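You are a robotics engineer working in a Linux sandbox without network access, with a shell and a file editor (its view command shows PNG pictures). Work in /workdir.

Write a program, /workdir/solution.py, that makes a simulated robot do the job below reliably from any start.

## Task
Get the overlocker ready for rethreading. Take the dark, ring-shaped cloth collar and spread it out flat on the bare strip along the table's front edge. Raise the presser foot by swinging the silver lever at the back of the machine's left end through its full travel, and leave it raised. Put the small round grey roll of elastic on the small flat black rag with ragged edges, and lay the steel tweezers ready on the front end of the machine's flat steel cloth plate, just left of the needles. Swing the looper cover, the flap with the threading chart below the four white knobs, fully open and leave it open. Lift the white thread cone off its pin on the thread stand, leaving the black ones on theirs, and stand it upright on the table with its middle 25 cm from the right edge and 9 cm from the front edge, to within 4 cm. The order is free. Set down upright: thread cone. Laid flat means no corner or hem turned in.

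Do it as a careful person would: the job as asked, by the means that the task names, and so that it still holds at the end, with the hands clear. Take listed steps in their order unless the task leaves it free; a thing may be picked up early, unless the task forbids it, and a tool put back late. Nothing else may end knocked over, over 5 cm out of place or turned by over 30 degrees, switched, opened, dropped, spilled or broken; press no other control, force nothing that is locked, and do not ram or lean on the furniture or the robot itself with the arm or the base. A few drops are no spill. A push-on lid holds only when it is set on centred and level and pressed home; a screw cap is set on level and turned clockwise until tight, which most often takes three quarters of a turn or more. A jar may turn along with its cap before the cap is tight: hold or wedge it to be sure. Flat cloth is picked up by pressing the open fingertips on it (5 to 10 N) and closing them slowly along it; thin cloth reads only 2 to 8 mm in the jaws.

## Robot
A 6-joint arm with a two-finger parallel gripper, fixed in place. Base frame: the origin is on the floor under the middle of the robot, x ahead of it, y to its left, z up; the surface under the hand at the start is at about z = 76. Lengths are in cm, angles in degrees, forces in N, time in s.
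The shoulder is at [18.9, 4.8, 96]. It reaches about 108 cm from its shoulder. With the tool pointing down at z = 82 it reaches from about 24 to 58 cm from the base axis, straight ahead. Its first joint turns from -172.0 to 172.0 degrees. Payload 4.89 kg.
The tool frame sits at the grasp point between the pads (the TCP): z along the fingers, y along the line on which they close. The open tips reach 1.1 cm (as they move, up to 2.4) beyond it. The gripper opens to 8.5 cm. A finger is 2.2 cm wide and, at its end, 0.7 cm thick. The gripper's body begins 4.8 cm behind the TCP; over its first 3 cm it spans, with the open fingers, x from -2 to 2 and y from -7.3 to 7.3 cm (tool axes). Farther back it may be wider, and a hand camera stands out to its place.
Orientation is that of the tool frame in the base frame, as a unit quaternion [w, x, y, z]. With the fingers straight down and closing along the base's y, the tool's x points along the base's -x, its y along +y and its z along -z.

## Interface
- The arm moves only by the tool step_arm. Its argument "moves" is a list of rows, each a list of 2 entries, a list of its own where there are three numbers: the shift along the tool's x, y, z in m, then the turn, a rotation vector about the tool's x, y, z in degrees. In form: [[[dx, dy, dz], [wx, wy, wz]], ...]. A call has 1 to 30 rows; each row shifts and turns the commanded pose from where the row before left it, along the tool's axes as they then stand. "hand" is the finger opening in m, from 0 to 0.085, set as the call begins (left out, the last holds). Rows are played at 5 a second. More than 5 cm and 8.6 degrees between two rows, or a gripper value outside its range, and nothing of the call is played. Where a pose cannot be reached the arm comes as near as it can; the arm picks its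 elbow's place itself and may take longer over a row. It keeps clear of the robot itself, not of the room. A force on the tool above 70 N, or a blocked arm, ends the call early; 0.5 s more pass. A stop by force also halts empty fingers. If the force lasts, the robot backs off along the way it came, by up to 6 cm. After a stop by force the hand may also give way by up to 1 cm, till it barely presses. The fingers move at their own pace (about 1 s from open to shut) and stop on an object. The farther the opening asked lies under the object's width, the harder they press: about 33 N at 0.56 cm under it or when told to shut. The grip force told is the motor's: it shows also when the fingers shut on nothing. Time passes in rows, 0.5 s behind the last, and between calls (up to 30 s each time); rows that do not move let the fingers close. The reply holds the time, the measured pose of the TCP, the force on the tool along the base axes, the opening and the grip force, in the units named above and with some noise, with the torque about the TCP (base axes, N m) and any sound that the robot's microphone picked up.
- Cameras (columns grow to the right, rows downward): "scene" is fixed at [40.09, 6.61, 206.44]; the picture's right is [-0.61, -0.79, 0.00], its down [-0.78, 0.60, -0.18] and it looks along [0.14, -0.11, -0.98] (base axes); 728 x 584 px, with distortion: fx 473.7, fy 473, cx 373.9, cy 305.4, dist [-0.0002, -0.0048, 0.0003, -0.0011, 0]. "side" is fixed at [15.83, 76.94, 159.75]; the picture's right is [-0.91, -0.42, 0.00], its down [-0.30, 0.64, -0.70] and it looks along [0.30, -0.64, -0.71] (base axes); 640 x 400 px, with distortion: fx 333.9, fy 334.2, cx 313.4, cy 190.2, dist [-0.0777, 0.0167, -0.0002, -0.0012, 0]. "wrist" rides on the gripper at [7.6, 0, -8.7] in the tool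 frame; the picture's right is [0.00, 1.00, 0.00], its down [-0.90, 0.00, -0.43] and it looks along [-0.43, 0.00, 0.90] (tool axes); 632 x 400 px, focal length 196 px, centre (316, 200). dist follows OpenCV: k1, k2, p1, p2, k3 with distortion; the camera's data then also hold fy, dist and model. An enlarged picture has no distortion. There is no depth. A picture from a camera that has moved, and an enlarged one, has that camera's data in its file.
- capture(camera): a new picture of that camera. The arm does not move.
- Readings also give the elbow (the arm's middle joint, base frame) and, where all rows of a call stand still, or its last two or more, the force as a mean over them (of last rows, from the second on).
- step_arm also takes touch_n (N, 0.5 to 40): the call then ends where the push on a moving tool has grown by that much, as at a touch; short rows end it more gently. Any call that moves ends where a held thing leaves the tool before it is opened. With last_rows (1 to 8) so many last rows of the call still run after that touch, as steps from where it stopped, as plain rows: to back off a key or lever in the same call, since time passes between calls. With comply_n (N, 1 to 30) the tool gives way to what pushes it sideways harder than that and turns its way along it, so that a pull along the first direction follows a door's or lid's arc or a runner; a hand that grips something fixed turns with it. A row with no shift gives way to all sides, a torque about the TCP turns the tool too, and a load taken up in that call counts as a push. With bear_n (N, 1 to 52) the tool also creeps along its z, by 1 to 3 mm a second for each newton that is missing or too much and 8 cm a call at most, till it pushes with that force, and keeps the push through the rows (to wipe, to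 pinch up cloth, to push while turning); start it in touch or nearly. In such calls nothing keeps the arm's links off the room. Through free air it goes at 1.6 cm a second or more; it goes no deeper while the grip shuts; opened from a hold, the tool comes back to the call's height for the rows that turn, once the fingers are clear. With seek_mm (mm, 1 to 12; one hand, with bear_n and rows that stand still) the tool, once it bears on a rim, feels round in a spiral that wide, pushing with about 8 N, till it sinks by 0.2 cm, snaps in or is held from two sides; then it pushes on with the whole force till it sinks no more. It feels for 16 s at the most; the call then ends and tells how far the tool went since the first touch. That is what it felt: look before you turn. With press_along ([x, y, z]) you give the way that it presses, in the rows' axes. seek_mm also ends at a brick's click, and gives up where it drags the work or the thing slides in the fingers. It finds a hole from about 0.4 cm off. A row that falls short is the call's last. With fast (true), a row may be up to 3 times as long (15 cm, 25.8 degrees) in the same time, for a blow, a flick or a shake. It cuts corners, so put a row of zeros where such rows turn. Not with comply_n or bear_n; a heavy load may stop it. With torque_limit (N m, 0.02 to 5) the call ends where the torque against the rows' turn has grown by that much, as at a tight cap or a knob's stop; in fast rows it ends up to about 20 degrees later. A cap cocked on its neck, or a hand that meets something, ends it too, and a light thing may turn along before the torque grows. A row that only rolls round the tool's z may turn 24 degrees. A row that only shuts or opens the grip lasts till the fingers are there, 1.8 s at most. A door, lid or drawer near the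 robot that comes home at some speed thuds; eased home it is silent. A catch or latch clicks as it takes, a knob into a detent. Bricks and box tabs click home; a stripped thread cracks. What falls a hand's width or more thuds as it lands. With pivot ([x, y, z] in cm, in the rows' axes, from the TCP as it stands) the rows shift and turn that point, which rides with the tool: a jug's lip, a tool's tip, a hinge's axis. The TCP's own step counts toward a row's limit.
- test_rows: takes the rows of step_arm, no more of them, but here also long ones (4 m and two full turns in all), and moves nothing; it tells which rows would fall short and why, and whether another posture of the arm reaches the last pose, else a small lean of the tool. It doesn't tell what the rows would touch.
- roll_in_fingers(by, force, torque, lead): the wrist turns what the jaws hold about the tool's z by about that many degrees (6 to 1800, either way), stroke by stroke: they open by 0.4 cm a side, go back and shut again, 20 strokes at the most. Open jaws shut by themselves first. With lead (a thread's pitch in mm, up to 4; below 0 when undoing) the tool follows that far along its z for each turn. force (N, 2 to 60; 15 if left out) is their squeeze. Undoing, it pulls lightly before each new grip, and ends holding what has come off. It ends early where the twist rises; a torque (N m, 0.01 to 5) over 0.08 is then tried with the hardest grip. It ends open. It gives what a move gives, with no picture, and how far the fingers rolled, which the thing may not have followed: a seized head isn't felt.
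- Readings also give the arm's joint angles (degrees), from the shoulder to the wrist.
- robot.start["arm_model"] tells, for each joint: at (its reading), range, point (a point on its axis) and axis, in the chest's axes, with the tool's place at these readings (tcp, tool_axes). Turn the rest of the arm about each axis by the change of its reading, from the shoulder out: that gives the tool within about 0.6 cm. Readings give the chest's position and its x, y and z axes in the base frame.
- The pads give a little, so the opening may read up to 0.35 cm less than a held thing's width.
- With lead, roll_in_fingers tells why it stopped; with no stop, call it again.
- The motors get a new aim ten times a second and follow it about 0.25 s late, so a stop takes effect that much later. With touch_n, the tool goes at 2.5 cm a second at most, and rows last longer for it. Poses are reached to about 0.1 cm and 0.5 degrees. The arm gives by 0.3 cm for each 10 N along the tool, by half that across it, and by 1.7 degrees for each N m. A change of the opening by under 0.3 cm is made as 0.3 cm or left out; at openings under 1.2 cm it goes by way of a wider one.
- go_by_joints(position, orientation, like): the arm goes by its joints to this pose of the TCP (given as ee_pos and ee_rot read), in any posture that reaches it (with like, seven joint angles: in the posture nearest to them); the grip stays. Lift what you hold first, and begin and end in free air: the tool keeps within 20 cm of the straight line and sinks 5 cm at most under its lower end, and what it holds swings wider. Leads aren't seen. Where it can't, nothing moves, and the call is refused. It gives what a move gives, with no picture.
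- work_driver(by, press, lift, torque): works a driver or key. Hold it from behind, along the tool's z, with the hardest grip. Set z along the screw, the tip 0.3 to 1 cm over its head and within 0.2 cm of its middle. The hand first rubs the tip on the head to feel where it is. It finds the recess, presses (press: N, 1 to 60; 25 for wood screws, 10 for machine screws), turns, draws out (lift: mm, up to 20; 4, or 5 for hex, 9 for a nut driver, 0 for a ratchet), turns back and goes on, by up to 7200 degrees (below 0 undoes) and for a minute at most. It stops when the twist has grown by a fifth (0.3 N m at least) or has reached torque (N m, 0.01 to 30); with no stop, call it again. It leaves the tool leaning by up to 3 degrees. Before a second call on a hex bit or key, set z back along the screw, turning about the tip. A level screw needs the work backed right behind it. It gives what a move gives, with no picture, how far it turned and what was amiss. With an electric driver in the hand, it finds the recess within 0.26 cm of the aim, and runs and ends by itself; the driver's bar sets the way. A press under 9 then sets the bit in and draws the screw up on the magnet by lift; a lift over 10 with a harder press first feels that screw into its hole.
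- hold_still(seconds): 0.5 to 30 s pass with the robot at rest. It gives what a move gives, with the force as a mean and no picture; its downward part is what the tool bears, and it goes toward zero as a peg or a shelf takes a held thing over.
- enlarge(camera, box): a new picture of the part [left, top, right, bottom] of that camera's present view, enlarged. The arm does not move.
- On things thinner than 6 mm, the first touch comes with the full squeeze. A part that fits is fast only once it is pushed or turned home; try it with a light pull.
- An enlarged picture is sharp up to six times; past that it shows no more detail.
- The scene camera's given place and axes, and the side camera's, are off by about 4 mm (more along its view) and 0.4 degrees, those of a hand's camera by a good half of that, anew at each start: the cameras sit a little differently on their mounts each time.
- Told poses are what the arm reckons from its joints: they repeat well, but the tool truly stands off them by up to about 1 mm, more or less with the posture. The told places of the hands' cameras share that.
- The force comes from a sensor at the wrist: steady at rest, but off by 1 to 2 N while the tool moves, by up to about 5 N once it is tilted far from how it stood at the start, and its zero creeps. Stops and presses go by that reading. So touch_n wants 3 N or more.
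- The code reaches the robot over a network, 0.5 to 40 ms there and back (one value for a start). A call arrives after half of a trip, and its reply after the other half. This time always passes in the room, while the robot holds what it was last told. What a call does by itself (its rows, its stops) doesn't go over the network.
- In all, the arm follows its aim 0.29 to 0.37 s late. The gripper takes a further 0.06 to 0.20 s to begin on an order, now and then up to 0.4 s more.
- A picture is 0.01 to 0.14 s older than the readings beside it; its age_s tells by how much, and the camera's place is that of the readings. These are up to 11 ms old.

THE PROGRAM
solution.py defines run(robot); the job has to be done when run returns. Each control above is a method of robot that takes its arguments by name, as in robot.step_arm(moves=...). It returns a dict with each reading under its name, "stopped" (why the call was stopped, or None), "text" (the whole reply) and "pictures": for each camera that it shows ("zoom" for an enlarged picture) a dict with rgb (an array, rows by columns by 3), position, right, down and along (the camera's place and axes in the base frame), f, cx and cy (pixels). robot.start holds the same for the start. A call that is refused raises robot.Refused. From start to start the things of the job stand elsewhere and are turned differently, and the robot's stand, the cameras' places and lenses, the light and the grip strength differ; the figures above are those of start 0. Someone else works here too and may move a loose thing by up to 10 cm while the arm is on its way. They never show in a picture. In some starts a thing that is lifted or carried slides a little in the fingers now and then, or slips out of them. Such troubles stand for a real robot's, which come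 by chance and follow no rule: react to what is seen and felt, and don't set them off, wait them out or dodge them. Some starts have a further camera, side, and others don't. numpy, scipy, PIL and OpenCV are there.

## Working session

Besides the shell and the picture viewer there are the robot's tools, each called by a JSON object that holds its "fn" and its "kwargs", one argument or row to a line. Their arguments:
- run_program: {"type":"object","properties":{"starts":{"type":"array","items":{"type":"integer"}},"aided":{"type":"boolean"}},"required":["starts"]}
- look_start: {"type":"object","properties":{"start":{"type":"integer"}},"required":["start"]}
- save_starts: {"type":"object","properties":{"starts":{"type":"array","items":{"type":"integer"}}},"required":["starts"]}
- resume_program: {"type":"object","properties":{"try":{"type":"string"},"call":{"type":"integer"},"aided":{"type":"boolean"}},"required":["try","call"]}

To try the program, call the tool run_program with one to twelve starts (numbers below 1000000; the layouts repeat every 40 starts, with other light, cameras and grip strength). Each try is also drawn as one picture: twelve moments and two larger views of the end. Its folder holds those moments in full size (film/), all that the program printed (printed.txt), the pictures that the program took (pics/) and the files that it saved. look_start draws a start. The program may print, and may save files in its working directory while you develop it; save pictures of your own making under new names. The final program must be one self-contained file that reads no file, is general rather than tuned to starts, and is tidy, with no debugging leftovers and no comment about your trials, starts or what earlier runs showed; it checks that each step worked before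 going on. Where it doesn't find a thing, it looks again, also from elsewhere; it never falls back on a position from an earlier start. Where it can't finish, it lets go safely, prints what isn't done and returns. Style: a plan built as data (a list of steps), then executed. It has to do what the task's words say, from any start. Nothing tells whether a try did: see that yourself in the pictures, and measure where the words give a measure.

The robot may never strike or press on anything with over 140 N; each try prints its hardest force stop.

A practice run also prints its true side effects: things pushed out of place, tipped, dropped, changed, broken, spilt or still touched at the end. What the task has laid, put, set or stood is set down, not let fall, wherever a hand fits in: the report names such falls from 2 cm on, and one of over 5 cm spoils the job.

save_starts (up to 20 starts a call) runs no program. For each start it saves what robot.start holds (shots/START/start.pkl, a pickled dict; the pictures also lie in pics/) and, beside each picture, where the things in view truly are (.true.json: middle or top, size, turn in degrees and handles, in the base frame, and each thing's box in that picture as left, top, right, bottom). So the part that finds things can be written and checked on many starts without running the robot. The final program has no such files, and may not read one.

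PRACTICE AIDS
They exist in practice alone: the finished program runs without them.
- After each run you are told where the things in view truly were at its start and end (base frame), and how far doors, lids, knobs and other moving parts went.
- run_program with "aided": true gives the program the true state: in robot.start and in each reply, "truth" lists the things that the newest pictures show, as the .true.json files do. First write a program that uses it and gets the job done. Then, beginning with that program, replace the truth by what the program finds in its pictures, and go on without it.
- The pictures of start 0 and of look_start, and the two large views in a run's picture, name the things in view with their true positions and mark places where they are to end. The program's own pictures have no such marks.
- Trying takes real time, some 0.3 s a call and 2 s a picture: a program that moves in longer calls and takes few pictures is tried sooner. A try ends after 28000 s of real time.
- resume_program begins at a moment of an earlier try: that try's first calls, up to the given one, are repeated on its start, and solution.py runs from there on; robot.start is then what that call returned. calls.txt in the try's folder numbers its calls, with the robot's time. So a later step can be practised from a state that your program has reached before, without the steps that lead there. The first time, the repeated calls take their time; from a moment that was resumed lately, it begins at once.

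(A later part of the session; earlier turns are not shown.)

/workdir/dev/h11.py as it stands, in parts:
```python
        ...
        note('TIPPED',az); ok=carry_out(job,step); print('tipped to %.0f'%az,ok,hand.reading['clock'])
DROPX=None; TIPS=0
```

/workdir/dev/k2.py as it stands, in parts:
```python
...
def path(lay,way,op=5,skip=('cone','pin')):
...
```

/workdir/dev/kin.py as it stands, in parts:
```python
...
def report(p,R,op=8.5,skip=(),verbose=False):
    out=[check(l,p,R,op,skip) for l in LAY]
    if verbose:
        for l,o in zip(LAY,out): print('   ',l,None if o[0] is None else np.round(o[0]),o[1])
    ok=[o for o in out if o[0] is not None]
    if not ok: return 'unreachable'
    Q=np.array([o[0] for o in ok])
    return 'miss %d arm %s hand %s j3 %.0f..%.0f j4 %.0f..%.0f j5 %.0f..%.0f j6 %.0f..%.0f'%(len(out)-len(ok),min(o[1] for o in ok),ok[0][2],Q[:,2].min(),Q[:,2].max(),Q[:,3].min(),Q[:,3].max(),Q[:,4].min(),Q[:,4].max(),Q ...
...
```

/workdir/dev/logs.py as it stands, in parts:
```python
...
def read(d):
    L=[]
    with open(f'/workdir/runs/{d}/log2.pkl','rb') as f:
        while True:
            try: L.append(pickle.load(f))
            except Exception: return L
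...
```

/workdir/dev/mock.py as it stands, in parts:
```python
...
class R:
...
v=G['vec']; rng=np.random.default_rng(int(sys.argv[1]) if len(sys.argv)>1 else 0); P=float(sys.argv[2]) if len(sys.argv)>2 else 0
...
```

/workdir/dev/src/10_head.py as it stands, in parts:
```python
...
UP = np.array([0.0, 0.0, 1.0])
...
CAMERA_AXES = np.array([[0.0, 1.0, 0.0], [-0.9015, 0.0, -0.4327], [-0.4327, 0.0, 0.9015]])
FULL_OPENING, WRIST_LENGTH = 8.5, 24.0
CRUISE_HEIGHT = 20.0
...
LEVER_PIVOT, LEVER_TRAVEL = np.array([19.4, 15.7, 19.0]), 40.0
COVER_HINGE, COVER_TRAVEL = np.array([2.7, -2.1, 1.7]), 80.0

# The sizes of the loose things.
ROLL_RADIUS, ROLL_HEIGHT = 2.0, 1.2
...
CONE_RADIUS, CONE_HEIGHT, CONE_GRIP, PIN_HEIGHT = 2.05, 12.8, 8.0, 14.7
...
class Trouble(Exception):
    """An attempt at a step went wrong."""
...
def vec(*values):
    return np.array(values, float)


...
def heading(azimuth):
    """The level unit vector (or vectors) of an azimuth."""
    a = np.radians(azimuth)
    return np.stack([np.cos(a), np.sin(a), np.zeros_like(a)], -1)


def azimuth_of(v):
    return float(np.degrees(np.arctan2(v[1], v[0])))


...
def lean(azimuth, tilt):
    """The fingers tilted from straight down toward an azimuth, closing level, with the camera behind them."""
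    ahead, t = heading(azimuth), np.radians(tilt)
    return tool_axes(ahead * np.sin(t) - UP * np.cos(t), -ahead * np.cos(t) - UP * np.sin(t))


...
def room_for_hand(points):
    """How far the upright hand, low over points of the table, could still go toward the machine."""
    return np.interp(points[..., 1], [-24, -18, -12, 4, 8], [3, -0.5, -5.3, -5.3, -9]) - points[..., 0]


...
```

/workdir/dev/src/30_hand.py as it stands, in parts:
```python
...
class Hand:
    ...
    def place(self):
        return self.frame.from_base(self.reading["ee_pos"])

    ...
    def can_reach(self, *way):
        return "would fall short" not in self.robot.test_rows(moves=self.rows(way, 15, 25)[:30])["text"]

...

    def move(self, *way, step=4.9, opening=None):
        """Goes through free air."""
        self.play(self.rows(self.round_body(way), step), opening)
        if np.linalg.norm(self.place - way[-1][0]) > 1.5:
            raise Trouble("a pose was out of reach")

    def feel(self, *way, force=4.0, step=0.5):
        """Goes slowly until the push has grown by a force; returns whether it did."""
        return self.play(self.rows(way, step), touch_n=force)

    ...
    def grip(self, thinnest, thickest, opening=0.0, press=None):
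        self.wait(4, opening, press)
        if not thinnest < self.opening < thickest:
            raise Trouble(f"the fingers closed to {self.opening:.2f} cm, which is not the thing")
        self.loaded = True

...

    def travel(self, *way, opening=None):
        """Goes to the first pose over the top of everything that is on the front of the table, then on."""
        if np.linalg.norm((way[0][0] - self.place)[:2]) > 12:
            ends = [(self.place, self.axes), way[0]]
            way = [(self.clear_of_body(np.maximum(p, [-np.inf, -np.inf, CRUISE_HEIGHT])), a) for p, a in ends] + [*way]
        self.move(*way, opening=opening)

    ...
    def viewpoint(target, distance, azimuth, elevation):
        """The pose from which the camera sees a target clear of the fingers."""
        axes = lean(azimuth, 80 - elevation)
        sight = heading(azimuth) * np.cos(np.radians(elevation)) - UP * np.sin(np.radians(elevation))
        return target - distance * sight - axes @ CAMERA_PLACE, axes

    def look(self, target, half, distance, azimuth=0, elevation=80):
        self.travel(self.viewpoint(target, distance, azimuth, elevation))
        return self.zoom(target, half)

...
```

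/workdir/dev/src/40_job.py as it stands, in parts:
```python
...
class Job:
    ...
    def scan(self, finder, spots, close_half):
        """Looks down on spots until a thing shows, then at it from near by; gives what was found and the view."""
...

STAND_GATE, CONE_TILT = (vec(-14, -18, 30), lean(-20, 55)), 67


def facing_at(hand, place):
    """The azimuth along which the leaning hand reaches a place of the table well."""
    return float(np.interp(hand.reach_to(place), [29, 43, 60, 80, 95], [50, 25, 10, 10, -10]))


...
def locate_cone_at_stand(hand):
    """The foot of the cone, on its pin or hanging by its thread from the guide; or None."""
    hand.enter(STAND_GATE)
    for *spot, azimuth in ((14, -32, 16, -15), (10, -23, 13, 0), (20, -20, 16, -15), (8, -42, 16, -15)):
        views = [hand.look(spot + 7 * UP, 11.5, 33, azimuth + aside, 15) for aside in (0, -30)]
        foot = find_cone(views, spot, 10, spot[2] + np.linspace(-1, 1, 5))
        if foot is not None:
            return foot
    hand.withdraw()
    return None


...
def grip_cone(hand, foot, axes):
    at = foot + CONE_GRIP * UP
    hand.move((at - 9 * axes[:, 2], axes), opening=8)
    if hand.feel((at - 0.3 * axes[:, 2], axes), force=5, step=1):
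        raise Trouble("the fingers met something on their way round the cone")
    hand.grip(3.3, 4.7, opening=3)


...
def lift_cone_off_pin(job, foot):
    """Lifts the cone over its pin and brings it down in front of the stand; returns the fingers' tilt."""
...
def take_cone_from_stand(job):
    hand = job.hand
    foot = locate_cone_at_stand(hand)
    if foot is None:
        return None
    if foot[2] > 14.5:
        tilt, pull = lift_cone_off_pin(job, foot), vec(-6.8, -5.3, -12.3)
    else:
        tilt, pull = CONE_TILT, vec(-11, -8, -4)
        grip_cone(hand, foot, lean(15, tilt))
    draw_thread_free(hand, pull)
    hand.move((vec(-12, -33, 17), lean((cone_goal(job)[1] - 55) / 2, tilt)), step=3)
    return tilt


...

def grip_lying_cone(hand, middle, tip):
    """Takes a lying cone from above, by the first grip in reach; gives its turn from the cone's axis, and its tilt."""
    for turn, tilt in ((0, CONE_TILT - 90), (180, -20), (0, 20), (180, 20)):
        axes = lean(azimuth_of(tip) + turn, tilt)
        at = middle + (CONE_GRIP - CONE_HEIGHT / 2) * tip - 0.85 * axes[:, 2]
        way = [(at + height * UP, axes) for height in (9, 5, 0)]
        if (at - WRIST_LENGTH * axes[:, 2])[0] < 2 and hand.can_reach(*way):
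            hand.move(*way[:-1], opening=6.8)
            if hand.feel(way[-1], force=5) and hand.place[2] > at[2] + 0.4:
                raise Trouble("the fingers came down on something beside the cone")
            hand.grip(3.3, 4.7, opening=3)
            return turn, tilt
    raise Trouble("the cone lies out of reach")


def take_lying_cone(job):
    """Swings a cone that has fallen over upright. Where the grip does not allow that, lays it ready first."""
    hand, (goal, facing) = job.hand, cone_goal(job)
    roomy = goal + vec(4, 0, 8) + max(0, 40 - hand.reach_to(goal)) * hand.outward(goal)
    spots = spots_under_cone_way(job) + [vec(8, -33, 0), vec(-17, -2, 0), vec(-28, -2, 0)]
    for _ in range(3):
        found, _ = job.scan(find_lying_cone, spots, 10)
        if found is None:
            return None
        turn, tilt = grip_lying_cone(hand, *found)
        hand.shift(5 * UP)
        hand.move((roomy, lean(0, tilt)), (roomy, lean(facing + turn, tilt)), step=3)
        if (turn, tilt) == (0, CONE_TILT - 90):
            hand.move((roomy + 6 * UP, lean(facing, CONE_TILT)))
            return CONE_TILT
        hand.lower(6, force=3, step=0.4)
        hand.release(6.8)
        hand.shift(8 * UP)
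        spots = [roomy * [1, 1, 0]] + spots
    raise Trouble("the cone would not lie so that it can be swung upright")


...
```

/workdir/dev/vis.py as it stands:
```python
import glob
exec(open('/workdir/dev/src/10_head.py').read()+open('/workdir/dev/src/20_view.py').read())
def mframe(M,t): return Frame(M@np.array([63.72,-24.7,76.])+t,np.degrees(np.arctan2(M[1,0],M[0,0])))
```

View /workdir/dev/m.png

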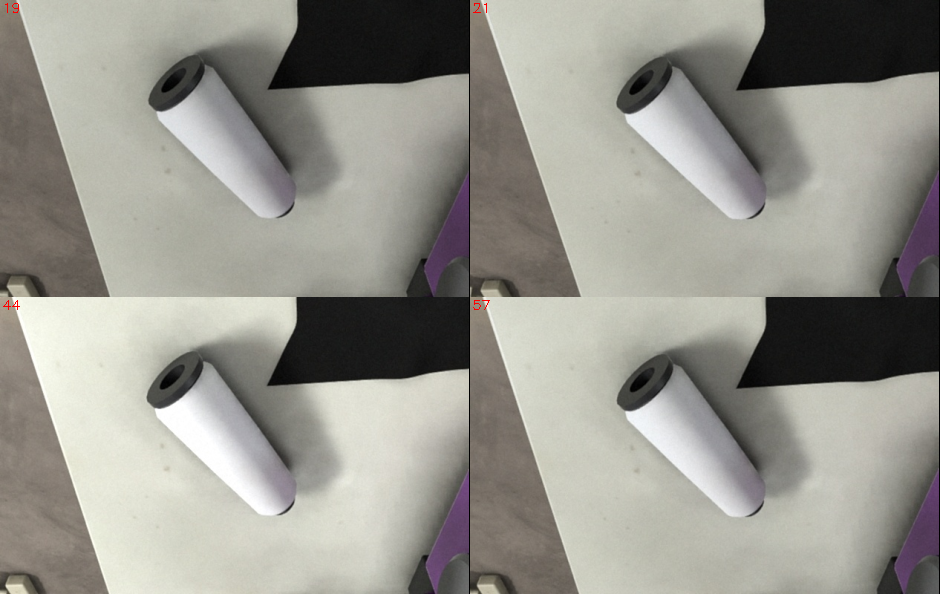

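```bash
cd /workdir/dev; cp -r src src_old5; python - <<'E'
import re
def sub(f,a,b):
    s=open(f).read(); assert s.count(a)==1,(f,a,s.count(a)); open(f,'w').write(s.replace(a,b))
H,D,J='src/10_head.py','src/30_hand.py','src/40_job.py'
sub(H,"COVER_HINGE, COVER_TRAVEL = np.array([2.7, -2.1, 1.7]), 80.0\n","COVER_HINGE, COVER_TRAVEL = np.array([2.7, -2.1, 1.7]), 80.0\nUNDER_GUIDE = np.array([10.2, -23.1, 12.6])\n")
sub(H,"FULL_OPENING, WRIST_LENGTH = 8.5, 24.0","FULL_OPENING, HALF_WIDTH, WRIST_LENGTH = 8.5, 7.3, 24.0")
sub(D,'''    def move(self, *way, step=4.9, opening=None):''','''    def move(self, *way, step=4.9, opening=None, within=1.5):''')
sub(D,"way[-1][0]) > 1.5:","way[-1][0]) > within:")
sub(D,"def travel(self, *way, opening=None):","def travel(self, *way, **options):")
sub(D,"""for p, a in ends] + [*way]
        self.move(*way, opening=opening)""","""for p, a in ends] + [*way]
        self.move(*way, **options)""")
sub(D,"self.travel(self.viewpoint(target, distance, azimuth, elevation))","self.travel(self.viewpoint(target, distance, azimuth, elevation), within=7)")
sub(J,"""    for *spot, azimuth in ((14, -32, 16, -15), (10, -23, 13, 0), (20, -20, 16, -15), (8, -42, 16, -15)):""",
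"""    for *spot, azimuth in ((14, -32, 16, -15), (*UNDER_GUIDE, 0), (20, -20, 16, -15), (8, -42, 16, -15)):""")
sub(J,"""    if foot[2] > 14.5:
        tilt, pull = lift_cone_off_pin(job, foot), vec(-6.8, -5.3, -12.3)
    else:
        tilt, pull = CONE_TILT, vec(-11, -8, -4)
        grip_cone(hand, foot, lean(15, tilt))
""","""    if np.linalg.norm(foot - UNDER_GUIDE) > 5:
        tilt, pull = lift_cone_off_pin(job, foot), vec(-6.8, -5.3, -12.3)
    else:
        tilt, pull = CONE_TILT, vec(-11, -8, -4)
        grip_cone(hand, UNDER_GUIDE, lean(15, tilt))
""")
s=open(J).read(); i=s.index('def grip_lying_cone'); j=s.index('def take_lying_cone')
s=s[:i]+'''def grip_lying_cone(hand, middle, tip):
    """Takes a lying cone by the first grip that has room and is in reach; gives its turn from the axis and its tilt."""
    for turn, tilt in ((0, CONE_TILT - 90), (180, -20), (0, 20), (180, 20), (0, 40), (180, 40)):
        axes = lean(azimuth_of(tip) + turn, tilt)
        along = (CONE_GRIP - CONE_HEIGHT / 2) * tip if tilt < 40 else -2.5 * heading(azimuth_of(tip) + turn)
        at = middle + along - 0.85 * axes[:, 2]
        above = at - 7 * axes[:, 2]
        body = at + np.array([[0, HALF_WIDTH, -8], [0, -HALF_WIDTH, -8], [0, 0, -WRIST_LENGTH]]) @ axes.T
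        way = [(above + 3 * UP, axes), (above, axes), (at, axes)]
        if room_for_hand(body).min() > -2 and hand.can_reach(*way):
            hand.move(*way[:-1], opening=6.8)
            if hand.feel(way[-1], force=5) and hand.place[2] > at[2] + 0.4:
                raise Trouble("the fingers came down on something beside the cone")
            hand.grip(3.3, 4.7, opening=3)
            return turn, tilt
    raise Trouble("the cone lies out of reach")


'''+s[j:]
open(J,'w').write(s)
sub(J,"[vec(8, -33, 0), vec(-17, -2, 0), vec(-28, -2, 0)]","[vec(-17, -2, 0), vec(-28, -2, 0)]")
sub(J,"job.scan(find_lying_cone, spots, 10)","job.scan(find_lying_cone, spots, 14)")
E
grep -n "def report" -A32 kin.py | head -70; grep -n "def check" -A25 kin.py | head -40; cat build.sh
```

```text
82:def report(p,R,op=8.5,skip=(),verbose=False):
83-    out=[check(l,p,R,op,skip) for l in LAY]
84-    if verbose:
85-        for l,o in zip(LAY,out): print('   ',l,None if o[0] is None else np.round(o[0]),o[1])
86-    ok=[o for o in out if o[0] is not None]
87-    if not ok: return 'unreachable'
88-    Q=np.array([o[0] for o in ok])
89-    return 'miss %d arm %s hand %s j3 %.0f..%.0f j4 %.0f..%.0f j5 %.0f..%.0f j6 %.0f..%.0f'%(len(out)-len(ok),min(o[1] for o in ok),ok[0][2],Q[:,2].min(),Q[:,2].max(),Q[:,3].min(),Q[:,3].max(),Q[:,4].min(),Q[:,4].max(),Q[:,5].min(),Q[:,5].max())
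90-def lean(az,tilt,xs=-1):
91-    """fingers point toward azimuth az, tilted from vertical; closing axis level; xs=-1: camera under/behind, +1: above/ahead"""
92-    a,t=np.radians(az),np.radians(tilt); h=np.array([np.cos(a),np.sin(a),0]); 
93-    return frame(h*np.sin(t)+np.array([0,0,-np.cos(t)]),xs*(h*np.cos(t)+np.array([0,0,np.sin(t)])))
94-if __name__=='__main__':
95-    print(ik([31.81,-30.96,117.28],DOWN)); print(ik([50,-24,92],frame([1,0,-1],[-1,0,0])), '[-63.5, 4.8, 0.0, 143.2, 172.0, 50.9, -55.0]')
96-    print(fk(ik([50,-24,92],frame([1,0,-1],[-1,0,0])))['tcp']); print(LAY)
97-    print('collar')
98-    for az,t in [(0,0),(-45,15),(-45,25),(-45,35),(0,20),(0,30),(-90,20),(-90,30),(-20,25)]:
99-        print(az,t,report([66.5,-4,84.5],lean(az,t),3,('plate',)),'|',report([66.5,-4,94],lean(az,t),0,('plate',))[:40])
100-    print('tweezers')
101-    for az,t in [(0,0),(-45,25),(0,20),(0,30),(0,40),(-90,20),(-90,30),(-20,25)]:
102-        print(az,t,report([65,-6,85],lean(az,t),3,('plate',)),'|',report([65,-6,90],lean(az,t),0,('plate',))[:40])
103-    print('lever')
104-    for az,t in [(0,0),(-45,15),(-45,25),(-45,35),(0,20),(0,30),(-90,20),(-90,30),(-20,25)]:
105-        print(az,t,report([83,-3,99],lean(az,t),0,('lever',)),'|',report([83,-4,93],lean(az,t),0,('lever',))[:70])
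106-    print('cover')
107-    for az,t in [(0,30),(0,45),(0,60),(0,75),(0,90)]:
108-      for xs in (-1,1):
109-        print(az,t,xs,report([64,-27,90],lean(az,t,xs),0,('cover',)),'|',report([55,-27,82],lean(az,t,xs),0,('cover',))[:70])
110-    print('cone')
111-    for az,t in [(0,0),(-30,30),(-30,45),(-30,60),(-30,75),(-30,90),(-45,60),(-45,75),(-45,90),(0,60),(0,90)]:
112-        print(az,t,report([78.2,-57.4,101],lean(az,t),6,('cone','pin')),'|',report([78.2,-57.4,117],lean(az,t),5,('cone','pin'))[:70],'|',report([31,-45,85],lean(az,t),5)[:100])
73:def check(lay,p,R,op=8.5,skip=(),wrist=1):
74-    a,tx,ty=lay; M=Rz(a); t=np.array([tx,ty,0]); q=ik(M@np.asarray(p,float)+t,M@R,wrist)
75-    if q is None: return None,(-99,'reach'),None
76-    lim=np.min(np.minimum(q-LIM[:,0],LIM[:,1]-q))
77-    best=(99,'')
78-    for n,S in arm_spheres(q).items():
79-        S=S.copy(); S[:,:3]=(S[:,:3]-t)@M; d,o=clear(S,[s for s in skip if s!='table']); best=min(best,(round(float(d),1),n+'-'+o))
80-    d,o=clear(hand_spheres(np.asarray(p,float),R,op),skip)
81-    return q,best,(round(float(d),1),o)
82-def report(p,R,op=8.5,skip=(),verbose=False):
83-    out=[check(l,p,R,op,skip) for l in LAY]
84-    if verbose:
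85-        for l,o in zip(LAY,out): print('   ',l,None if o[0] is None else np.round(o[0]),o[1])
86-    ok=[o for o in out if o[0] is not None]
87-    if not ok: return 'unreachable'
88-    Q=np.array([o[0] for o in ok])
89-    return 'miss %d arm %s hand %s j3 %.0f..%.0f j4 %.0f..%.0f j5 %.0f..%.0f j6 %.0f..%.0f'%(len(out)-len(ok),min(o[1] for o in ok),ok[0][2],Q[:,2].min(),Q[:,2].max(),Q[:,3].min(),Q[:,3].max(),Q[:,4].min(),Q[:,4].max(),Q[:,5].min(),Q[:,5].max())
90-def lean(az,tilt,xs=-1):
91-    """fingers point toward azimuth az, tilted from vertical; closing axis level; xs=-1: camera under/behind, +1: above/ahead"""
92-    a,t=np.radians(az),np.radians(tilt); h=np.array([np.cos(a),np.sin(a),0]); 
93-    return frame(h*np.sin(t)+np.array([0,0,-np.cos(t)]),xs*(h*np.cos(t)+np.array([0,0,np.sin(t)])))
94-if __name__=='__main__':
95-    print(ik([31.81,-30.96,117.28],DOWN)); print(ik([50,-24,92],frame([1,0,-1],[-1,0,0])), '[-63.5, 4.8, 0.0, 143.2, 172.0, 50.9, -55.0]')
96-    print(fk(ik([50,-24,92],frame([1,0,-1],[-1,0,0])))['tcp']); print(LAY)
97-    print('collar')
98-    for az,t in [(0,0),(-45,15),(-45,25),(-45,35),(0,20),(0,30),(-90,20),(-90,30),(-20,25)]:
#!/bin/bash
cd /workdir/dev; cat src/*.py "$@" > /workdir/solution.py; python -c "import ast;ast.parse(open('/workdir/solution.py').read())"; python -m pyflakes /workdir/solution.py 2>/dev/null | head
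```

```bash
cd /workdir/dev; sed -i 's/foot - UNDER_GUIDE) > 5:/foot - UNDER_GUIDE) > 7.5:/' src/40_job.py; sed -i 's/^DROPX=None; TIPS=0/DROPX=None; TIPS=1/' h11.py; cat > /tmp/k.py <<'E'
import sys; sys.path.insert(0,'/workdir/dev')
from kin import *
O=np.array([63.72,-24.7,76.]); v=lambda *a:np.array(a,float)
for mid,az in ((v(5.8,-32.2,2),35),(v(5.3,-31.5,2),44),(v(6,-30,2),10),(v(5,-33,2),-20)):
    tip=v(np.cos(np.radians(az)),np.sin(np.radians(az)),0); R=lean(az,40); at=mid-2.5*tip-0.85*R[:,2]
    for q in (at,at-7*R[:,2],at-7*R[:,2]+v(0,0,3),at+v(0,0,5)): print(az,np.round(q,1),report(O+q,R,6.8,('cone',)))
E
python /tmp/k.py; ./build.sh devlog.py h11.py; python mock.py 1 2>&1 | tail -3
```

```text
35 [  3.3 -33.9   2.7] miss 1 arm (9.5, 'w3-dish') hand (3.3, 'table') j3 19..105 j4 88..149 j5 50..51 j6 -105..-84
35 [ -0.4 -36.5   8. ] miss 1 arm (14.1, 'w3-dish') hand (8.6, 'table') j3 10..107 j4 77..139 j5 50..51 j6 -108..-90
35 [ -0.4 -36.5  11. ] miss 2 arm (14.7, 'upper-table') hand (8.6, 'dish') j3 24..106 j4 86..135 j5 50..51 j6 -106..-90
35 [  3.3 -33.9   7.7] miss 1 arm (9.8, 'w3-dish') hand (5.4, 'dish') j3 16..105 j4 83..143 j5 50..51 j6 -105..-84
44 [  3.1 -33.6   2.7] miss 2 arm (9.0, 'w3-dish') hand (3.3, 'table') j3 9..101 j4 79..138 j5 50..52 j6 -113..-96
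44 [ -0.1 -36.7   8. ] miss 3 arm (13.6, 'w3-dish') hand (8.5, 'dish') j3 7..101 j4 70..128 j5 51..53 j6 -116..-101
44 [ -0.1 -36.7  11. ] miss 4 arm (14.4, 'w3-dish') hand (7.7, 'dish') j3 42..100 j4 86..124 j5 51..53 j6 -116..-101
44 [  3.1 -33.6   7.7] miss 3 arm (9.4, 'w3-dish') hand (4.7, 'dish') j3 19..101 j4 79..132 j5 50..52 j6 -113..-96
10 [  3.  -30.5   2.7] miss 0 arm (9.7, 'w3-table') hand (3.3, 'table') j3 28..117 j4 114..182 j5 51..58 j6 -75..-49
10 [ -1.4 -31.3   8. ] miss 0 arm (14.6, 'upper-table') hand (8.6, 'table') j3 35..123 j4 112..174 j5 51..56 j6 -79..-54
10 [ -1.4 -31.3  11. ] miss 0 arm (14.6, 'upper-table') hand (9.6, 'dish') j3 34..123 j4 109..170 j5 51..56 j6 -79..-54
10 [  3.  -30.5   7.7] miss 0 arm (10.5, 'w3-dish') hand (6.4, 'dish') j3 27..117 j4 110..175 j5 51..58 j6 -75..-49
-20 [  2.1 -32.    2.7] miss 0 arm (8.9, 'w2-table') hand (3.3, 'table') j3 47..121 j4 148..199 j5 62..77 j6 -39..-16
-20 [ -2.1 -30.4   8. ] miss 0 arm (14.3, 'w2-table') hand (8.6, 'table') j3 59..129 j4 148..196 j5 61..76 j6 -41..-18
-20 [ -2.1 -30.4  11. ] miss 0 arm (14.6, 'upper-table') hand (9.9, 'wheel') j3 59..128 j4 146..191 j5 61..76 j6 -41..-18
-20 [  2.1 -32.    7.7] miss 0 arm (11.3, 'w3-dish') hand (7.3, 'dish') j3 48..121 j4 144..193 j5 62..77 j6 -39..-16
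Not done: raise the presser foot; open the looper cover
calls 252
```

```bash
cd /workdir/dev; python - <<'E'
def sub(f,a,b):
    s=open(f).read(); assert s.count(a)==1,(f,a,s.count(a)); open(f,'w').write(s.replace(a,b))
J='src/40_job.py'
sub(J,'''STAND_GATE, CONE_TILT = (vec(-14, -18, 30), lean(-20, 55)), 67
''','''STAND_GATE, CONE_TILT = (vec(-14, -18, 30), lean(-20, 55)), 67

# Grips on a lying cone: the turn from its axis, the tilt and the way from its middle to its tip. The first lets the
# hand swing it upright; the flat ones reach under the stand.
LYING_GRIPS = [(0, CONE_TILT - 90, 1.6), (180, -20, 1.6), (0, 20, 1.6), (180, 20, 1.6),
               (0, 40, -2.5), (180, 40, 2.5), (-22, 40, -2.5), (158, 40, 2.5)]
''')
sub(J,'''    """Takes a lying cone by the first grip that has room and is in reach; gives its turn from the axis and its tilt."""
    for turn, tilt in ((0, CONE_TILT - 90), (180, -20), (0, 20), (180, 20), (0, 40), (180, 40)):
        axes = lean(azimuth_of(tip) + turn, tilt)
        along = (CONE_GRIP - CONE_HEIGHT / 2) * tip if tilt < 40 else -2.5 * heading(azimuth_of(tip) + turn)
        at = middle + along - 0.85 * axes[:, 2]
''','''    """Takes a lying cone by the first grip that has room and is in reach; gives that grip's turn and tilt."""
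    for turn, tilt, along in LYING_GRIPS:
        axes = lean(azimuth_of(tip) + turn, tilt)
        at = middle + along * tip - 0.85 * axes[:, 2]
''')
sub(J,"if (turn, tilt) == (0, CONE_TILT - 90):","if (turn, tilt) == LYING_GRIPS[0][:2]:")
E
./build.sh devlog.py h11.py
```

```text
(no output)
```

{"fn": "run_program", "kwargs": {
  "starts": [4,17,24,10,1,12]
}}

```text
start 4: the program ran to its end; ended at 240 s after 134 calls; force stops 0; side effects: none; picture: runs/045_start4/film.png
truly, at the start (base frame, cm): collar middle [31.9, 57.6, 80.2], its own corners [[29.0, 58.3, 76.1], [32.9, 52.1, 77.1], [37.8, 56.8, 82.6], [32.8, 64.5, 76.3]], 67% lying open; sewing table front top [17.3, 32.9, 76.0], turned -45.0 degrees; foot lifter lever middle [48.2, 69.1, 95.0], turned to -0.0 degrees (shut 0.0, open 40.0); elastic roll middle [47.3, 29.6, 76.6], turned -126.0 degrees; rag middle [61.9, 23.3, 76.2], its own corners [[54.3, 28.0, 76.1], [63.1, 15.2, 76.2], [71.3, 22.0, 76.1], [59.8, 31.4, 76.1]], 100% lying open; tweezers middle [39.1, 22.3, 76.4], turned 28.0 degrees; cloth plate top [37.5, 55.9, 82.5], turned -45.0 degrees; looper cover middle [49.5, 44.8, 84.5], turned to -0.0 degrees (shut 0.0, open 80.0); part-used thread cone middle [81.7, 28.9, 98.4], turned 15.0 degrees; machine thread middle [63.6, 41.4, 106.5]; lamp head middle [40.6, 51.6, 108.6], turned to 0.0 degrees (shut -50.0, open 50.0); needle magnet middle [61.4, 38.1, 98.8], turned -25.0 degrees; lower looper tension knob middle [53.2, 39.8, 93.7], turned to 0.0 degrees (shut -120.0, open 120.0); cone thread middle [75.8, 31.1, 108.8]; lamp neck middle [55.0, 50.6, 105.2], turned to 0.0 degrees (shut -25.0, open 70.0); machine thread middle [62.0, 48.3, 107.5]
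truly, at the end (base frame, cm): collar middle [31.9, 57.6, 80.2], its own corners [[29.0, 58.3, 76.1], [32.9, 52.1, 77.1], [37.8, 56.8, 82.6], [32.8, 64.5, 76.3]], 67% lying open; sewing table front top [17.3, 32.9, 76.0], turned -45.0 degrees; foot lifter lever middle [48.2, 69.1, 95.0], turned to -0.0 degrees (shut 0.0, open 40.0); elastic roll middle [47.3, 29.6, 76.6], turned -126.0 degrees; rag middle [61.9, 23.3, 76.2], its own corners [[54.3, 28.0, 76.1], [63.1, 15.2, 76.2], [71.3, 22.0, 76.1], [59.8, 31.4, 76.1]], 100% lying open; tweezers middle [39.1, 22.3, 76.4], turned 28.0 degrees; cloth plate top [37.5, 55.9, 82.5], turned -45.0 degrees; looper cover middle [49.5, 44.8, 84.5], turned to -0.0 degrees (shut 0.0, open 80.0); part-used thread cone middle [40.2, 4.2, 82.4], turned 18.0 degrees; tweezers arm middle [39.2, 21.7, 76.4], turned to -0.0 degrees (shut 0.0, open 4.0)
truly, parts that move: foot lifter lever turns from 0 (shut) to 40 (open) degrees: -0 at the start, -0 to -0 on the way, -0 at the end; looper cover turns from 0 (shut) to 80 (open) degrees: -0 at the start, -0 to -0 on the way, -0 at the end; lamp head turns from -50 (shut) to 50 (open) degrees: 0 at the start, 0 to 0 on the way, 0 at the end; lower looper tension knob turns from -120 (shut) to 120 (open) degrees: 0 at the start, 0 to 0 on the way, 0 at the end; lamp neck turns from -25 (shut) to 70 (open) degrees: 0 at the start, 0 to 0 on the way, 0 at the end; upper looper tension knob turns from -120 (shut) to 120 (open) degrees: 0 at the start, 0 to 0 on the way, 0 at the end; needle bar slides from 0 (shut) to 20 (open) mm: 0 at the start, 0 to 0 on the way, 0 at the end; left needle tension knob turns from -120 (shut) to 120 (open) degrees: 0 at the start, 0 to 0 on the way, 0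 at the end
DROP [ -1.83 -37.62  19.02]
stand the white cone on the table: Trouble('test drop')
first True 165.6
tipped to -6 True 240.2

start 17: the program ran to its end; ended at 228 s after 134 calls; force stops 0; side effects: none; picture: runs/045_start17/film.png
truly, at the start (base frame, cm): collar middle [63.3, -11.9, 80.2], its own corners [[61.8, -9.3, 76.1], [60.1, -16.4, 77.1], [66.8, -16.6, 82.6], [68.8, -7.6, 76.3]], 67% lying open; sewing table front top [35.5, -19.0, 76.0], turned -90.0 degrees; foot lifter lever middle [83.0, -15.2, 95.0], turned to -0.0 degrees (shut 0.0, open 40.0); elastic roll middle [46.2, -33.4, 76.6], turned 140.0 degrees; rag middle [60.2, -57.3, 76.2], its own corners [[58.2, -48.6, 76.1], [55.3, -63.9, 76.2], [65.9, -64.8, 76.1], [64.4, -50.1, 76.1]], 100% lying open; tweezers middle [57.2, -37.4, 76.4], turned -82.0 degrees; cloth plate top [66.0, -17.0, 82.5], turned -90.0 degrees; looper cover middle [66.7, -33.4, 84.5], turned to -0.0 degrees (shut 0.0, open 80.0); part-used thread cone middle [78.2, -67.4, 98.4], turned -30.0 degrees; lamp head middle [65.2, -22.2, 108.6], turned to 0.0 degrees (shut -50.0, open 50.0); foot pressure screw middle [75.8, -21.0, 100.6], turned to 0.0 degrees (shut -180.0, open 180.0); lamp neck middle [74.7, -33.2, 105.2], turned to 0.0 degrees (shut -25.0, open 70.0); left needle tension knob middle [65.8, -29.9, 93.7], turned to 0.0 degrees (shut -120.0, open 120.0); oil plug middle [77.4, -30.5, 99.6], turned -90.0 degrees; right needle tension knob middle [65.8, -33.1, 93.7], turned to 0.0 degrees (shut -120.0, open 120.0); machine thread middle [80.1, -35.2, 107.5]
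truly, at the end (base frame, cm): collar middle [63.3, -11.9, 80.2], its own corners [[61.8, -9.3, 76.1], [60.1, -16.4, 77.1], [66.8, -16.6, 82.6], [68.8, -7.6, 76.3]], 67% lying open; sewing table front top [35.5, -19.0, 76.0], turned -90.0 degrees; foot lifter lever middle [83.0, -15.2, 95.0], turned to -0.0 degrees (shut 0.0, open 40.0); elastic roll middle [46.2, -33.4, 76.6], turned 140.0 degrees; rag middle [60.2, -57.3, 76.2], its own corners [[58.2, -48.6, 76.1], [55.3, -63.9, 76.2], [65.9, -64.8, 76.1], [64.4, -50.1, 76.1]], 100% lying open; tweezers middle [57.2, -37.4, 76.4], turned -82.0 degrees; cloth plate top [66.0, -17.0, 82.5], turned -90.0 degrees; looper cover middle [66.7, -33.4, 84.5], turned to -0.0 degrees (shut 0.0, open 80.0); part-used thread cone middle [30.7, -54.5, 82.4], turned -57.0 degrees; tweezers arm middle [56.6, -37.2, 76.4], turned to -0.0 degrees (shut 0.0, open 4.0)
truly, parts that move: foot lifter lever turns from 0 (shut) to 40 (open) degrees: -0 at the start, -0 to -0 on the way, -0 at the end; looper cover turns from 0 (shut) to 80 (open) degrees: -0 at the start, -0 to -0 on the way, -0 at the end; lamp head turns from -50 (shut) to 50 (open) degrees: 0 at the start, 0 to 0 on the way, 0 at the end; foot pressure screw turns from -180 (shut) to 180 (open) degrees: 0 at the start, 0 to 0 on the way, 0 at the end; lamp neck turns from -25 (shut) to 70 (open) degrees: 0 at the start, 0 to 0 on the way, 0 at the end; left needle tension knob turns from -120 (shut) to 120 (open) degrees: 0 at the start, 0 to 0 on the way, 0 at the end; right needle tension knob turns from -120 (shut) to 120 (open) degrees: 0 at the start, 0 to 0 on the way, 0 at the end; upper looper tension knob turns from -120 (shut) to 120 (open) degrees: 0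 at the start, 0 to 0 on the way, 0 at the end
DROP [ -1.74 -37.77  18.39]
stand the white cone on the table: Trouble('test drop')
first True 152.1
tipped to 9 True 227.8

start 24: the program ran to its end; ended at 245 s after 134 calls; force stops 0; side effects: none; picture: runs/045_start24/film.png
truly, at the start (base frame, cm): collar middle [63.3, 18.1, 80.2], its own corners [[61.8, 20.7, 76.1], [60.1, 13.6, 77.1], [66.8, 13.4, 82.6], [68.8, 22.4, 76.3]], 67% lying open; sewing table front top [35.5, 11.0, 76.0], turned -90.0 degrees; foot lifter lever middle [83.0, 14.8, 95.0], turned to -0.0 degrees (shut 0.0, open 40.0); elastic roll middle [47.0, -8.9, 76.6], turned -3.0 degrees; rag middle [60.3, -27.3, 76.2], its own corners [[58.2, -18.6, 76.1], [55.3, -33.9, 76.2], [65.9, -34.8, 76.1], [64.4, -20.1, 76.1]], 100% lying open; tweezers middle [57.2, -7.4, 76.4], turned -82.0 degrees; cloth plate top [66.0, 13.0, 82.5], turned -90.0 degrees; looper cover middle [66.7, -3.4, 84.5], turned to -0.0 degrees (shut 0.0, open 80.0); part-used thread cone middle [78.2, -37.4, 98.4], turned -30.0 degrees; machine thread middle [70.8, -18.5, 106.5]; machine thread middle [74.2, -15.7, 106.5]; machine thread middle [78.0, -9.7, 107.5]; lamp neck middle [74.7, -3.2, 105.2], turned to 0.0 degrees (shut -25.0, open 70.0); needle magnet middle [70.4, -16.5, 98.8], turned -70.0 degrees; lamp head middle [65.2, 7.8, 108.6], turned to 0.0 degrees (shut -50.0, open 50.0); lamp button middle [76.7, -15.3, 100.9], slid to -0.0 (shut 0.0, open 0.2)
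truly, at the end (base frame, cm): collar middle [63.3, 18.1, 80.2], its own corners [[61.8, 20.7, 76.1], [60.1, 13.6, 77.1], [66.8, 13.4, 82.6], [68.8, 22.4, 76.3]], 67% lying open; sewing table front top [35.5, 11.0, 76.0], turned -90.0 degrees; foot lifter lever middle [83.0, 14.8, 95.0], turned to -0.0 degrees (shut 0.0, open 40.0); elastic roll middle [47.0, -8.9, 76.6], turned -3.0 degrees; rag middle [60.3, -27.3, 76.2], its own corners [[58.2, -18.6, 76.1], [55.3, -33.9, 76.2], [65.9, -34.8, 76.1], [64.4, -20.1, 76.1]], 100% lying open; tweezers middle [57.2, -7.4, 76.4], turned -82.0 degrees; cloth plate top [66.0, 13.0, 82.5], turned -90.0 degrees; looper cover middle [66.7, -3.4, 84.5], turned to -0.0 degrees (shut 0.0, open 80.0); part-used thread cone middle [32.0, -23.8, 82.4], turned -28.0 degrees; tweezers arm middle [56.6, -7.2, 76.4], turned to -0.0 degrees (shut 0.0, open 4.0)
truly, parts that move: foot lifter lever turns from 0 (shut) to 40 (open) degrees: -0 at the start, -0 to -0 on the way, -0 at the end; looper cover turns from 0 (shut) to 80 (open) degrees: -0 at the start, -0 to -0 on the way, -0 at the end; lamp neck turns from -25 (shut) to 70 (open) degrees: 0 at the start, 0 to 0 on the way, 0 at the end; lamp head turns from -50 (shut) to 50 (open) degrees: 0 at the start, 0 to 0 on the way, 0 at the end; lamp button slides from 0 (shut) to 2 (open) mm: -0 at the start, -0 to -0 on the way, -0 at the end; lower looper tension knob turns from -120 (shut) to 120 (open) degrees: 0 at the start, 0 to 0 on the way, 0 at the end; upper looper tension knob turns from -120 (shut) to 120 (open) degrees: 0 at the start, 0 to 0 on the way, 0 at the end; right needle tension knob turns from -120 (shut) to 120 (open) degrees: 0 at the start, 0 to 0 on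 the way, 0 at the end
DROP [ -1.75 -37.42  19.41]
stand the white cone on the table: Trouble('test drop')
first True 167.8
tipped to -2 True 245.2

start 10: the program ran to its end; ended at 310 s after 188 calls; force stops 0; side effects: none; picture: runs/045_start10/film.png
truly, at the start (base frame, cm): collar middle [63.3, 8.1, 80.2], its own corners [[61.8, 10.7, 76.1], [60.1, 3.6, 77.1], [66.8, 3.4, 82.6], [68.8, 12.4, 76.3]], 67% lying open; sewing table front top [35.5, 1.0, 76.0], turned -90.0 degrees; foot lifter lever middle [83.0, 4.8, 95.0], turned to -0.0 degrees (shut 0.0, open 40.0); elastic roll middle [46.5, -11.4, 76.6], turned -48.0 degrees; rag middle [60.2, -37.3, 76.2], its own corners [[58.2, -28.6, 76.1], [55.3, -43.9, 76.2], [65.9, -44.8, 76.1], [64.4, -30.1, 76.1]], 100% lying open; tweezers middle [57.2, -17.4, 76.4], turned -82.0 degrees; cloth plate top [66.0, 3.0, 82.5], turned -90.0 degrees; looper cover middle [66.7, -13.4, 84.5], turned to -0.0 degrees (shut 0.0, open 80.0); part-used thread cone middle [78.2, -47.4, 98.4], turned -30.0 degrees; lamp head middle [65.2, -2.2, 108.6], turned to 0.0 degrees (shut -50.0, open 50.0); foot pressure screw middle [75.8, -1.0, 100.6], turned to 0.0 degrees (shut -180.0, open 180.0); left needle tension knob middle [65.8, -9.9, 93.7], turned to 0.0 degrees (shut -120.0, open 120.0)
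truly, at the end (base frame, cm): collar middle [63.3, 8.1, 80.2], its own corners [[61.8, 10.7, 76.1], [60.1, 3.6, 77.1], [66.8, 3.4, 82.6], [68.8, 12.4, 76.3]], 67% lying open; sewing table front top [35.5, 1.0, 76.0], turned -90.0 degrees; foot lifter lever middle [83.0, 4.8, 95.0], turned to -0.0 degrees (shut 0.0, open 40.0); elastic roll middle [46.5, -11.4, 76.6], turned -48.0 degrees; rag middle [60.2, -37.3, 76.2], its own corners [[58.2, -28.6, 76.1], [55.3, -43.9, 76.2], [65.9, -44.8, 76.1], [64.4, -30.1, 76.1]], 100% lying open; tweezers middle [57.2, -17.4, 76.4], turned -82.0 degrees; cloth plate top [66.0, 3.0, 82.5], turned -90.0 degrees; looper cover middle [66.7, -13.4, 84.5], turned to -0.0 degrees (shut 0.0, open 80.0); part-used thread cone middle [30.5, -34.6, 82.4], turned 94.0 degrees
truly, parts that move: foot lifter lever turns from 0 (shut) to 40 (open) degrees: -0 at the start, -0 to -0 on the way, -0 at the end; looper cover turns from 0 (shut) to 80 (open) degrees: -0 at the start, -0 to -0 on the way, -0 at the end; lamp head turns from -50 (shut) to 50 (open) degrees: 0 at the start, 0 to 0 on the way, 0 at the end; foot pressure screw turns from -180 (shut) to 180 (open) degrees: 0 at the start, 0 to 0 on the way, 0 at the end; left needle tension knob turns from -120 (shut) to 120 (open) degrees: 0 at the start, 0 to 0 on the way, 0 at the end; needle bar slides from 0 (shut) to 20 (open) mm: 0 at the start, 0 to 0 on the way, 0 at the end; presser foot slides from 0 (shut) to 8 (open) mm: -0 at the start, -0 to -0 on the way, -0 at the end; right needle tension knob turns from -120 (shut) to 120 (open) degrees: 0 at the start, 0 to 0 on the way, 0 at the end
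DROP [  0.4  -35.49  23.31]
stand the white cone on the table: Trouble('test drop')
stand the white cone on the table: Trouble('a pose was out of reach')
stand the white cone on the table: Trouble('a pose was out of reach')
first True 233.0
tipped to -0 True 310.2

start 1: the program ran to its end; ended at 306 s after 190 calls; force stops 0; side effects: none; picture: runs/045_start1/film.png
truly, at the start (base frame, cm): collar middle [63.3, -1.9, 80.2], its own corners [[61.8, 0.7, 76.1], [60.1, -6.4, 77.1], [66.8, -6.6, 82.6], [68.8, 2.5, 76.3]], 67% lying open; sewing table front top [35.5, -9.0, 76.0], turned -90.0 degrees; foot lifter lever middle [83.0, -5.2, 95.0], turned to -0.0 degrees (shut 0.0, open 40.0); elastic roll middle [53.8, -27.6, 76.6], turned -90.0 degrees; rag middle [60.3, -47.3, 76.2], its own corners [[58.2, -38.6, 76.1], [55.4, -53.9, 76.2], [66.0, -54.8, 76.1], [64.4, -40.1, 76.1]], 100% lying open; tweezers middle [46.3, -26.4, 76.4], turned -56.0 degrees; cloth plate top [66.0, -7.0, 82.5], turned -90.0 degrees; looper cover middle [66.7, -23.3, 84.5], turned to -0.0 degrees (shut 0.0, open 80.0); part-used thread cone middle [78.2, -57.4, 98.4], turned -30.0 degrees; needle magnet middle [70.4, -36.5, 98.8], turned -70.0 degrees; machine thread middle [74.2, -35.7, 106.5]; lower looper tension knob middle [65.8, -29.5, 93.7], turned to 0.0 degrees (shut -120.0, open 120.0); upper looper tension knob middle [65.8, -26.3, 93.7], turned to 0.0 degrees (shut -120.0, open 120.0); lamp head middle [65.2, -12.2, 108.6], turned to 0.0 degrees (shut -50.0, open 50.0); right needle tension knob middle [65.8, -23.1, 93.7], turned to 0.0 degrees (shut -120.0, open 120.0)
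truly, at the end (base frame, cm): collar middle [63.3, -1.9, 80.2], its own corners [[61.8, 0.7, 76.1], [60.1, -6.4, 77.1], [66.8, -6.6, 82.6], [68.8, 2.5, 76.3]], 67% lying open; sewing table front top [35.5, -9.0, 76.0], turned -90.0 degrees; foot lifter lever middle [83.0, -5.2, 95.0], turned to -0.0 degrees (shut 0.0, open 40.0); elastic roll middle [53.8, -27.6, 76.6], turned -90.0 degrees; rag middle [60.3, -47.3, 76.2], its own corners [[58.2, -38.6, 76.1], [55.4, -53.9, 76.2], [66.0, -54.8, 76.1], [64.4, -40.1, 76.1]], 100% lying open; tweezers middle [46.3, -26.4, 76.4], turned -56.0 degrees; cloth plate top [66.0, -7.0, 82.5], turned -90.0 degrees; looper cover middle [66.7, -23.3, 84.5], turned to -0.0 degrees (shut 0.0, open 80.0); part-used thread cone middle [30.5, -44.4, 82.4], turned 86.0 degrees; tweezers arm middle [45.7, -26.5, 76.4], turned to -0.0 degrees (shut 0.0, open 4.0)
truly, parts that move: foot lifter lever turns from 0 (shut) to 40 (open) degrees: -0 at the start, -0 to -0 on the way, -0 at the end; looper cover turns from 0 (shut) to 80 (open) degrees: -0 at the start, -0 to -0 on the way, -0 at the end; lower looper tension knob turns from -120 (shut) to 120 (open) degrees: 0 at the start, 0 to 0 on the way, 0 at the end; upper looper tension knob turns from -120 (shut) to 120 (open) degrees: 0 at the start, 0 to 0 on the way, 0 at the end; lamp head turns from -50 (shut) to 50 (open) degrees: 0 at the start, 0 to 0 on the way, 0 at the end; right needle tension knob turns from -120 (shut) to 120 (open) degrees: 0 at the start, 0 to 0 on the way, 0 at the end; needle bar slides from 0 (shut) to 20 (open) mm: 0 at the start, 0 to 0 on the way, 0 at the end; tweezers arm turns from 0 (shut) to 4 (open) degrees: -0 at the start, -0 to -0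 on the way, -0 at the end
DROP [  0.51 -35.85  22.72]
stand the white cone on the table: Trouble('test drop')
stand the white cone on the table: Trouble('the white cone was not found')
first True 230.1
tipped to -10 True 306.3

start 12: the program ran to its end; ended at 319 s after 190 calls; force stops 0; side effects: none; picture: runs/045_start12/film.png
truly, at the start (base frame, cm): collar middle [63.3, 28.1, 80.2], its own corners [[61.8, 30.7, 76.1], [60.1, 23.6, 77.1], [66.8, 23.4, 82.6], [68.8, 32.5, 76.3]], 67% lying open; sewing table front top [35.5, 21.0, 76.0], turned -90.0 degrees; foot lifter lever middle [83.0, 24.8, 95.0], turned to -0.0 degrees (shut 0.0, open 40.0); elastic roll middle [51.7, 5.2, 76.6], turned 167.0 degrees; rag middle [60.3, -17.3, 76.2], its own corners [[58.2, -8.6, 76.1], [55.4, -23.9, 76.2], [66.0, -24.8, 76.1], [64.4, -10.1, 76.1]], 100% lying open; tweezers middle [57.2, 2.6, 76.4], turned -82.0 degrees; cloth plate top [66.0, 23.0, 82.5], turned -90.0 degrees; looper cover middle [66.7, 6.7, 84.5], turned to -0.0 degrees (shut 0.0, open 80.0); part-used thread cone middle [78.2, -27.4, 98.4], turned -30.0 degrees; lamp head middle [65.2, 17.8, 108.6], turned to 0.0 degrees (shut -50.0, open 50.0); left needle tension knob middle [65.8, 10.1, 93.7], turned to 0.0 degrees (shut -120.0, open 120.0); foot pressure screw middle [75.8, 19.0, 100.6], turned to 0.0 degrees (shut -180.0, open 180.0); lamp neck middle [74.7, 6.8, 105.2], turned to 0.0 degrees (shut -25.0, open 70.0); right needle tension knob middle [65.8, 6.9, 93.7], turned to 0.0 degrees (shut -120.0, open 120.0); upper looper tension knob middle [65.8, 3.7, 93.7], turned to 0.0 degrees (shut -120.0, open 120.0); oil plug middle [77.4, 9.5, 99.6], turned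 -90.0 degrees
truly, at the end (base frame, cm): collar middle [63.3, 28.1, 80.2], its own corners [[61.8, 30.7, 76.1], [60.1, 23.6, 77.1], [66.8, 23.4, 82.6], [68.8, 32.5, 76.3]], 67% lying open; sewing table front top [35.5, 21.0, 76.0], turned -90.0 degrees; foot lifter lever middle [83.0, 24.8, 95.0], turned to -0.0 degrees (shut 0.0, open 40.0); elastic roll middle [51.7, 5.2, 76.6], turned 167.0 degrees; rag middle [60.3, -17.3, 76.2], its own corners [[58.2, -8.6, 76.1], [55.4, -23.9, 76.2], [66.0, -24.8, 76.1], [64.4, -10.1, 76.1]], 100% lying open; tweezers middle [57.2, 2.6, 76.4], turned -82.0 degrees; cloth plate top [66.0, 23.0, 82.5], turned -90.0 degrees; looper cover middle [66.7, 6.7, 84.5], turned to -0.0 degrees (shut 0.0, open 80.0); part-used thread cone middle [31.9, -14.7, 82.4], turned 161.0 degrees; tweezers arm middle [56.6, 2.8, 76.4], turned to -0.0 degrees (shut 0.0, open 4.0)
truly, parts that move: foot lifter lever turns from 0 (shut) to 40 (open) degrees: -0 at the start, -0 to -0 on the way, -0 at the end; looper cover turns from 0 (shut) to 80 (open) degrees: -0 at the start, -0 to -0 on the way, -0 at the end; lamp head turns from -50 (shut) to 50 (open) degrees: 0 at the start, 0 to 0 on the way, 0 at the end; left needle tension knob turns from -120 (shut) to 120 (open) degrees: 0 at the start, 0 to 0 on the way, 0 at the end; foot pressure screw turns from -180 (shut) to 180 (open) degrees: 0 at the start, 0 to 0 on the way, 0 at the end; lamp neck turns from -25 (shut) to 70 (open) degrees: 0 at the start, 0 to 0 on the way, 0 at the end; right needle tension knob turns from -120 (shut) to 120 (open) degrees: 0 at the start, 0 to 0 on the way, 0 at the end; upper looper tension knob turns from -120 (shut) to 120 (open) degrees: 0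 at the start, 0 to 0 on the way, 0 at the end
DROP [  2.14 -34.17  26.62]
stand the white cone on the table: Trouble('test drop')
stand the white cone on the table: Trouble('the white cone was not found')
first True 237.2
tipped to 5 True 319.4
```

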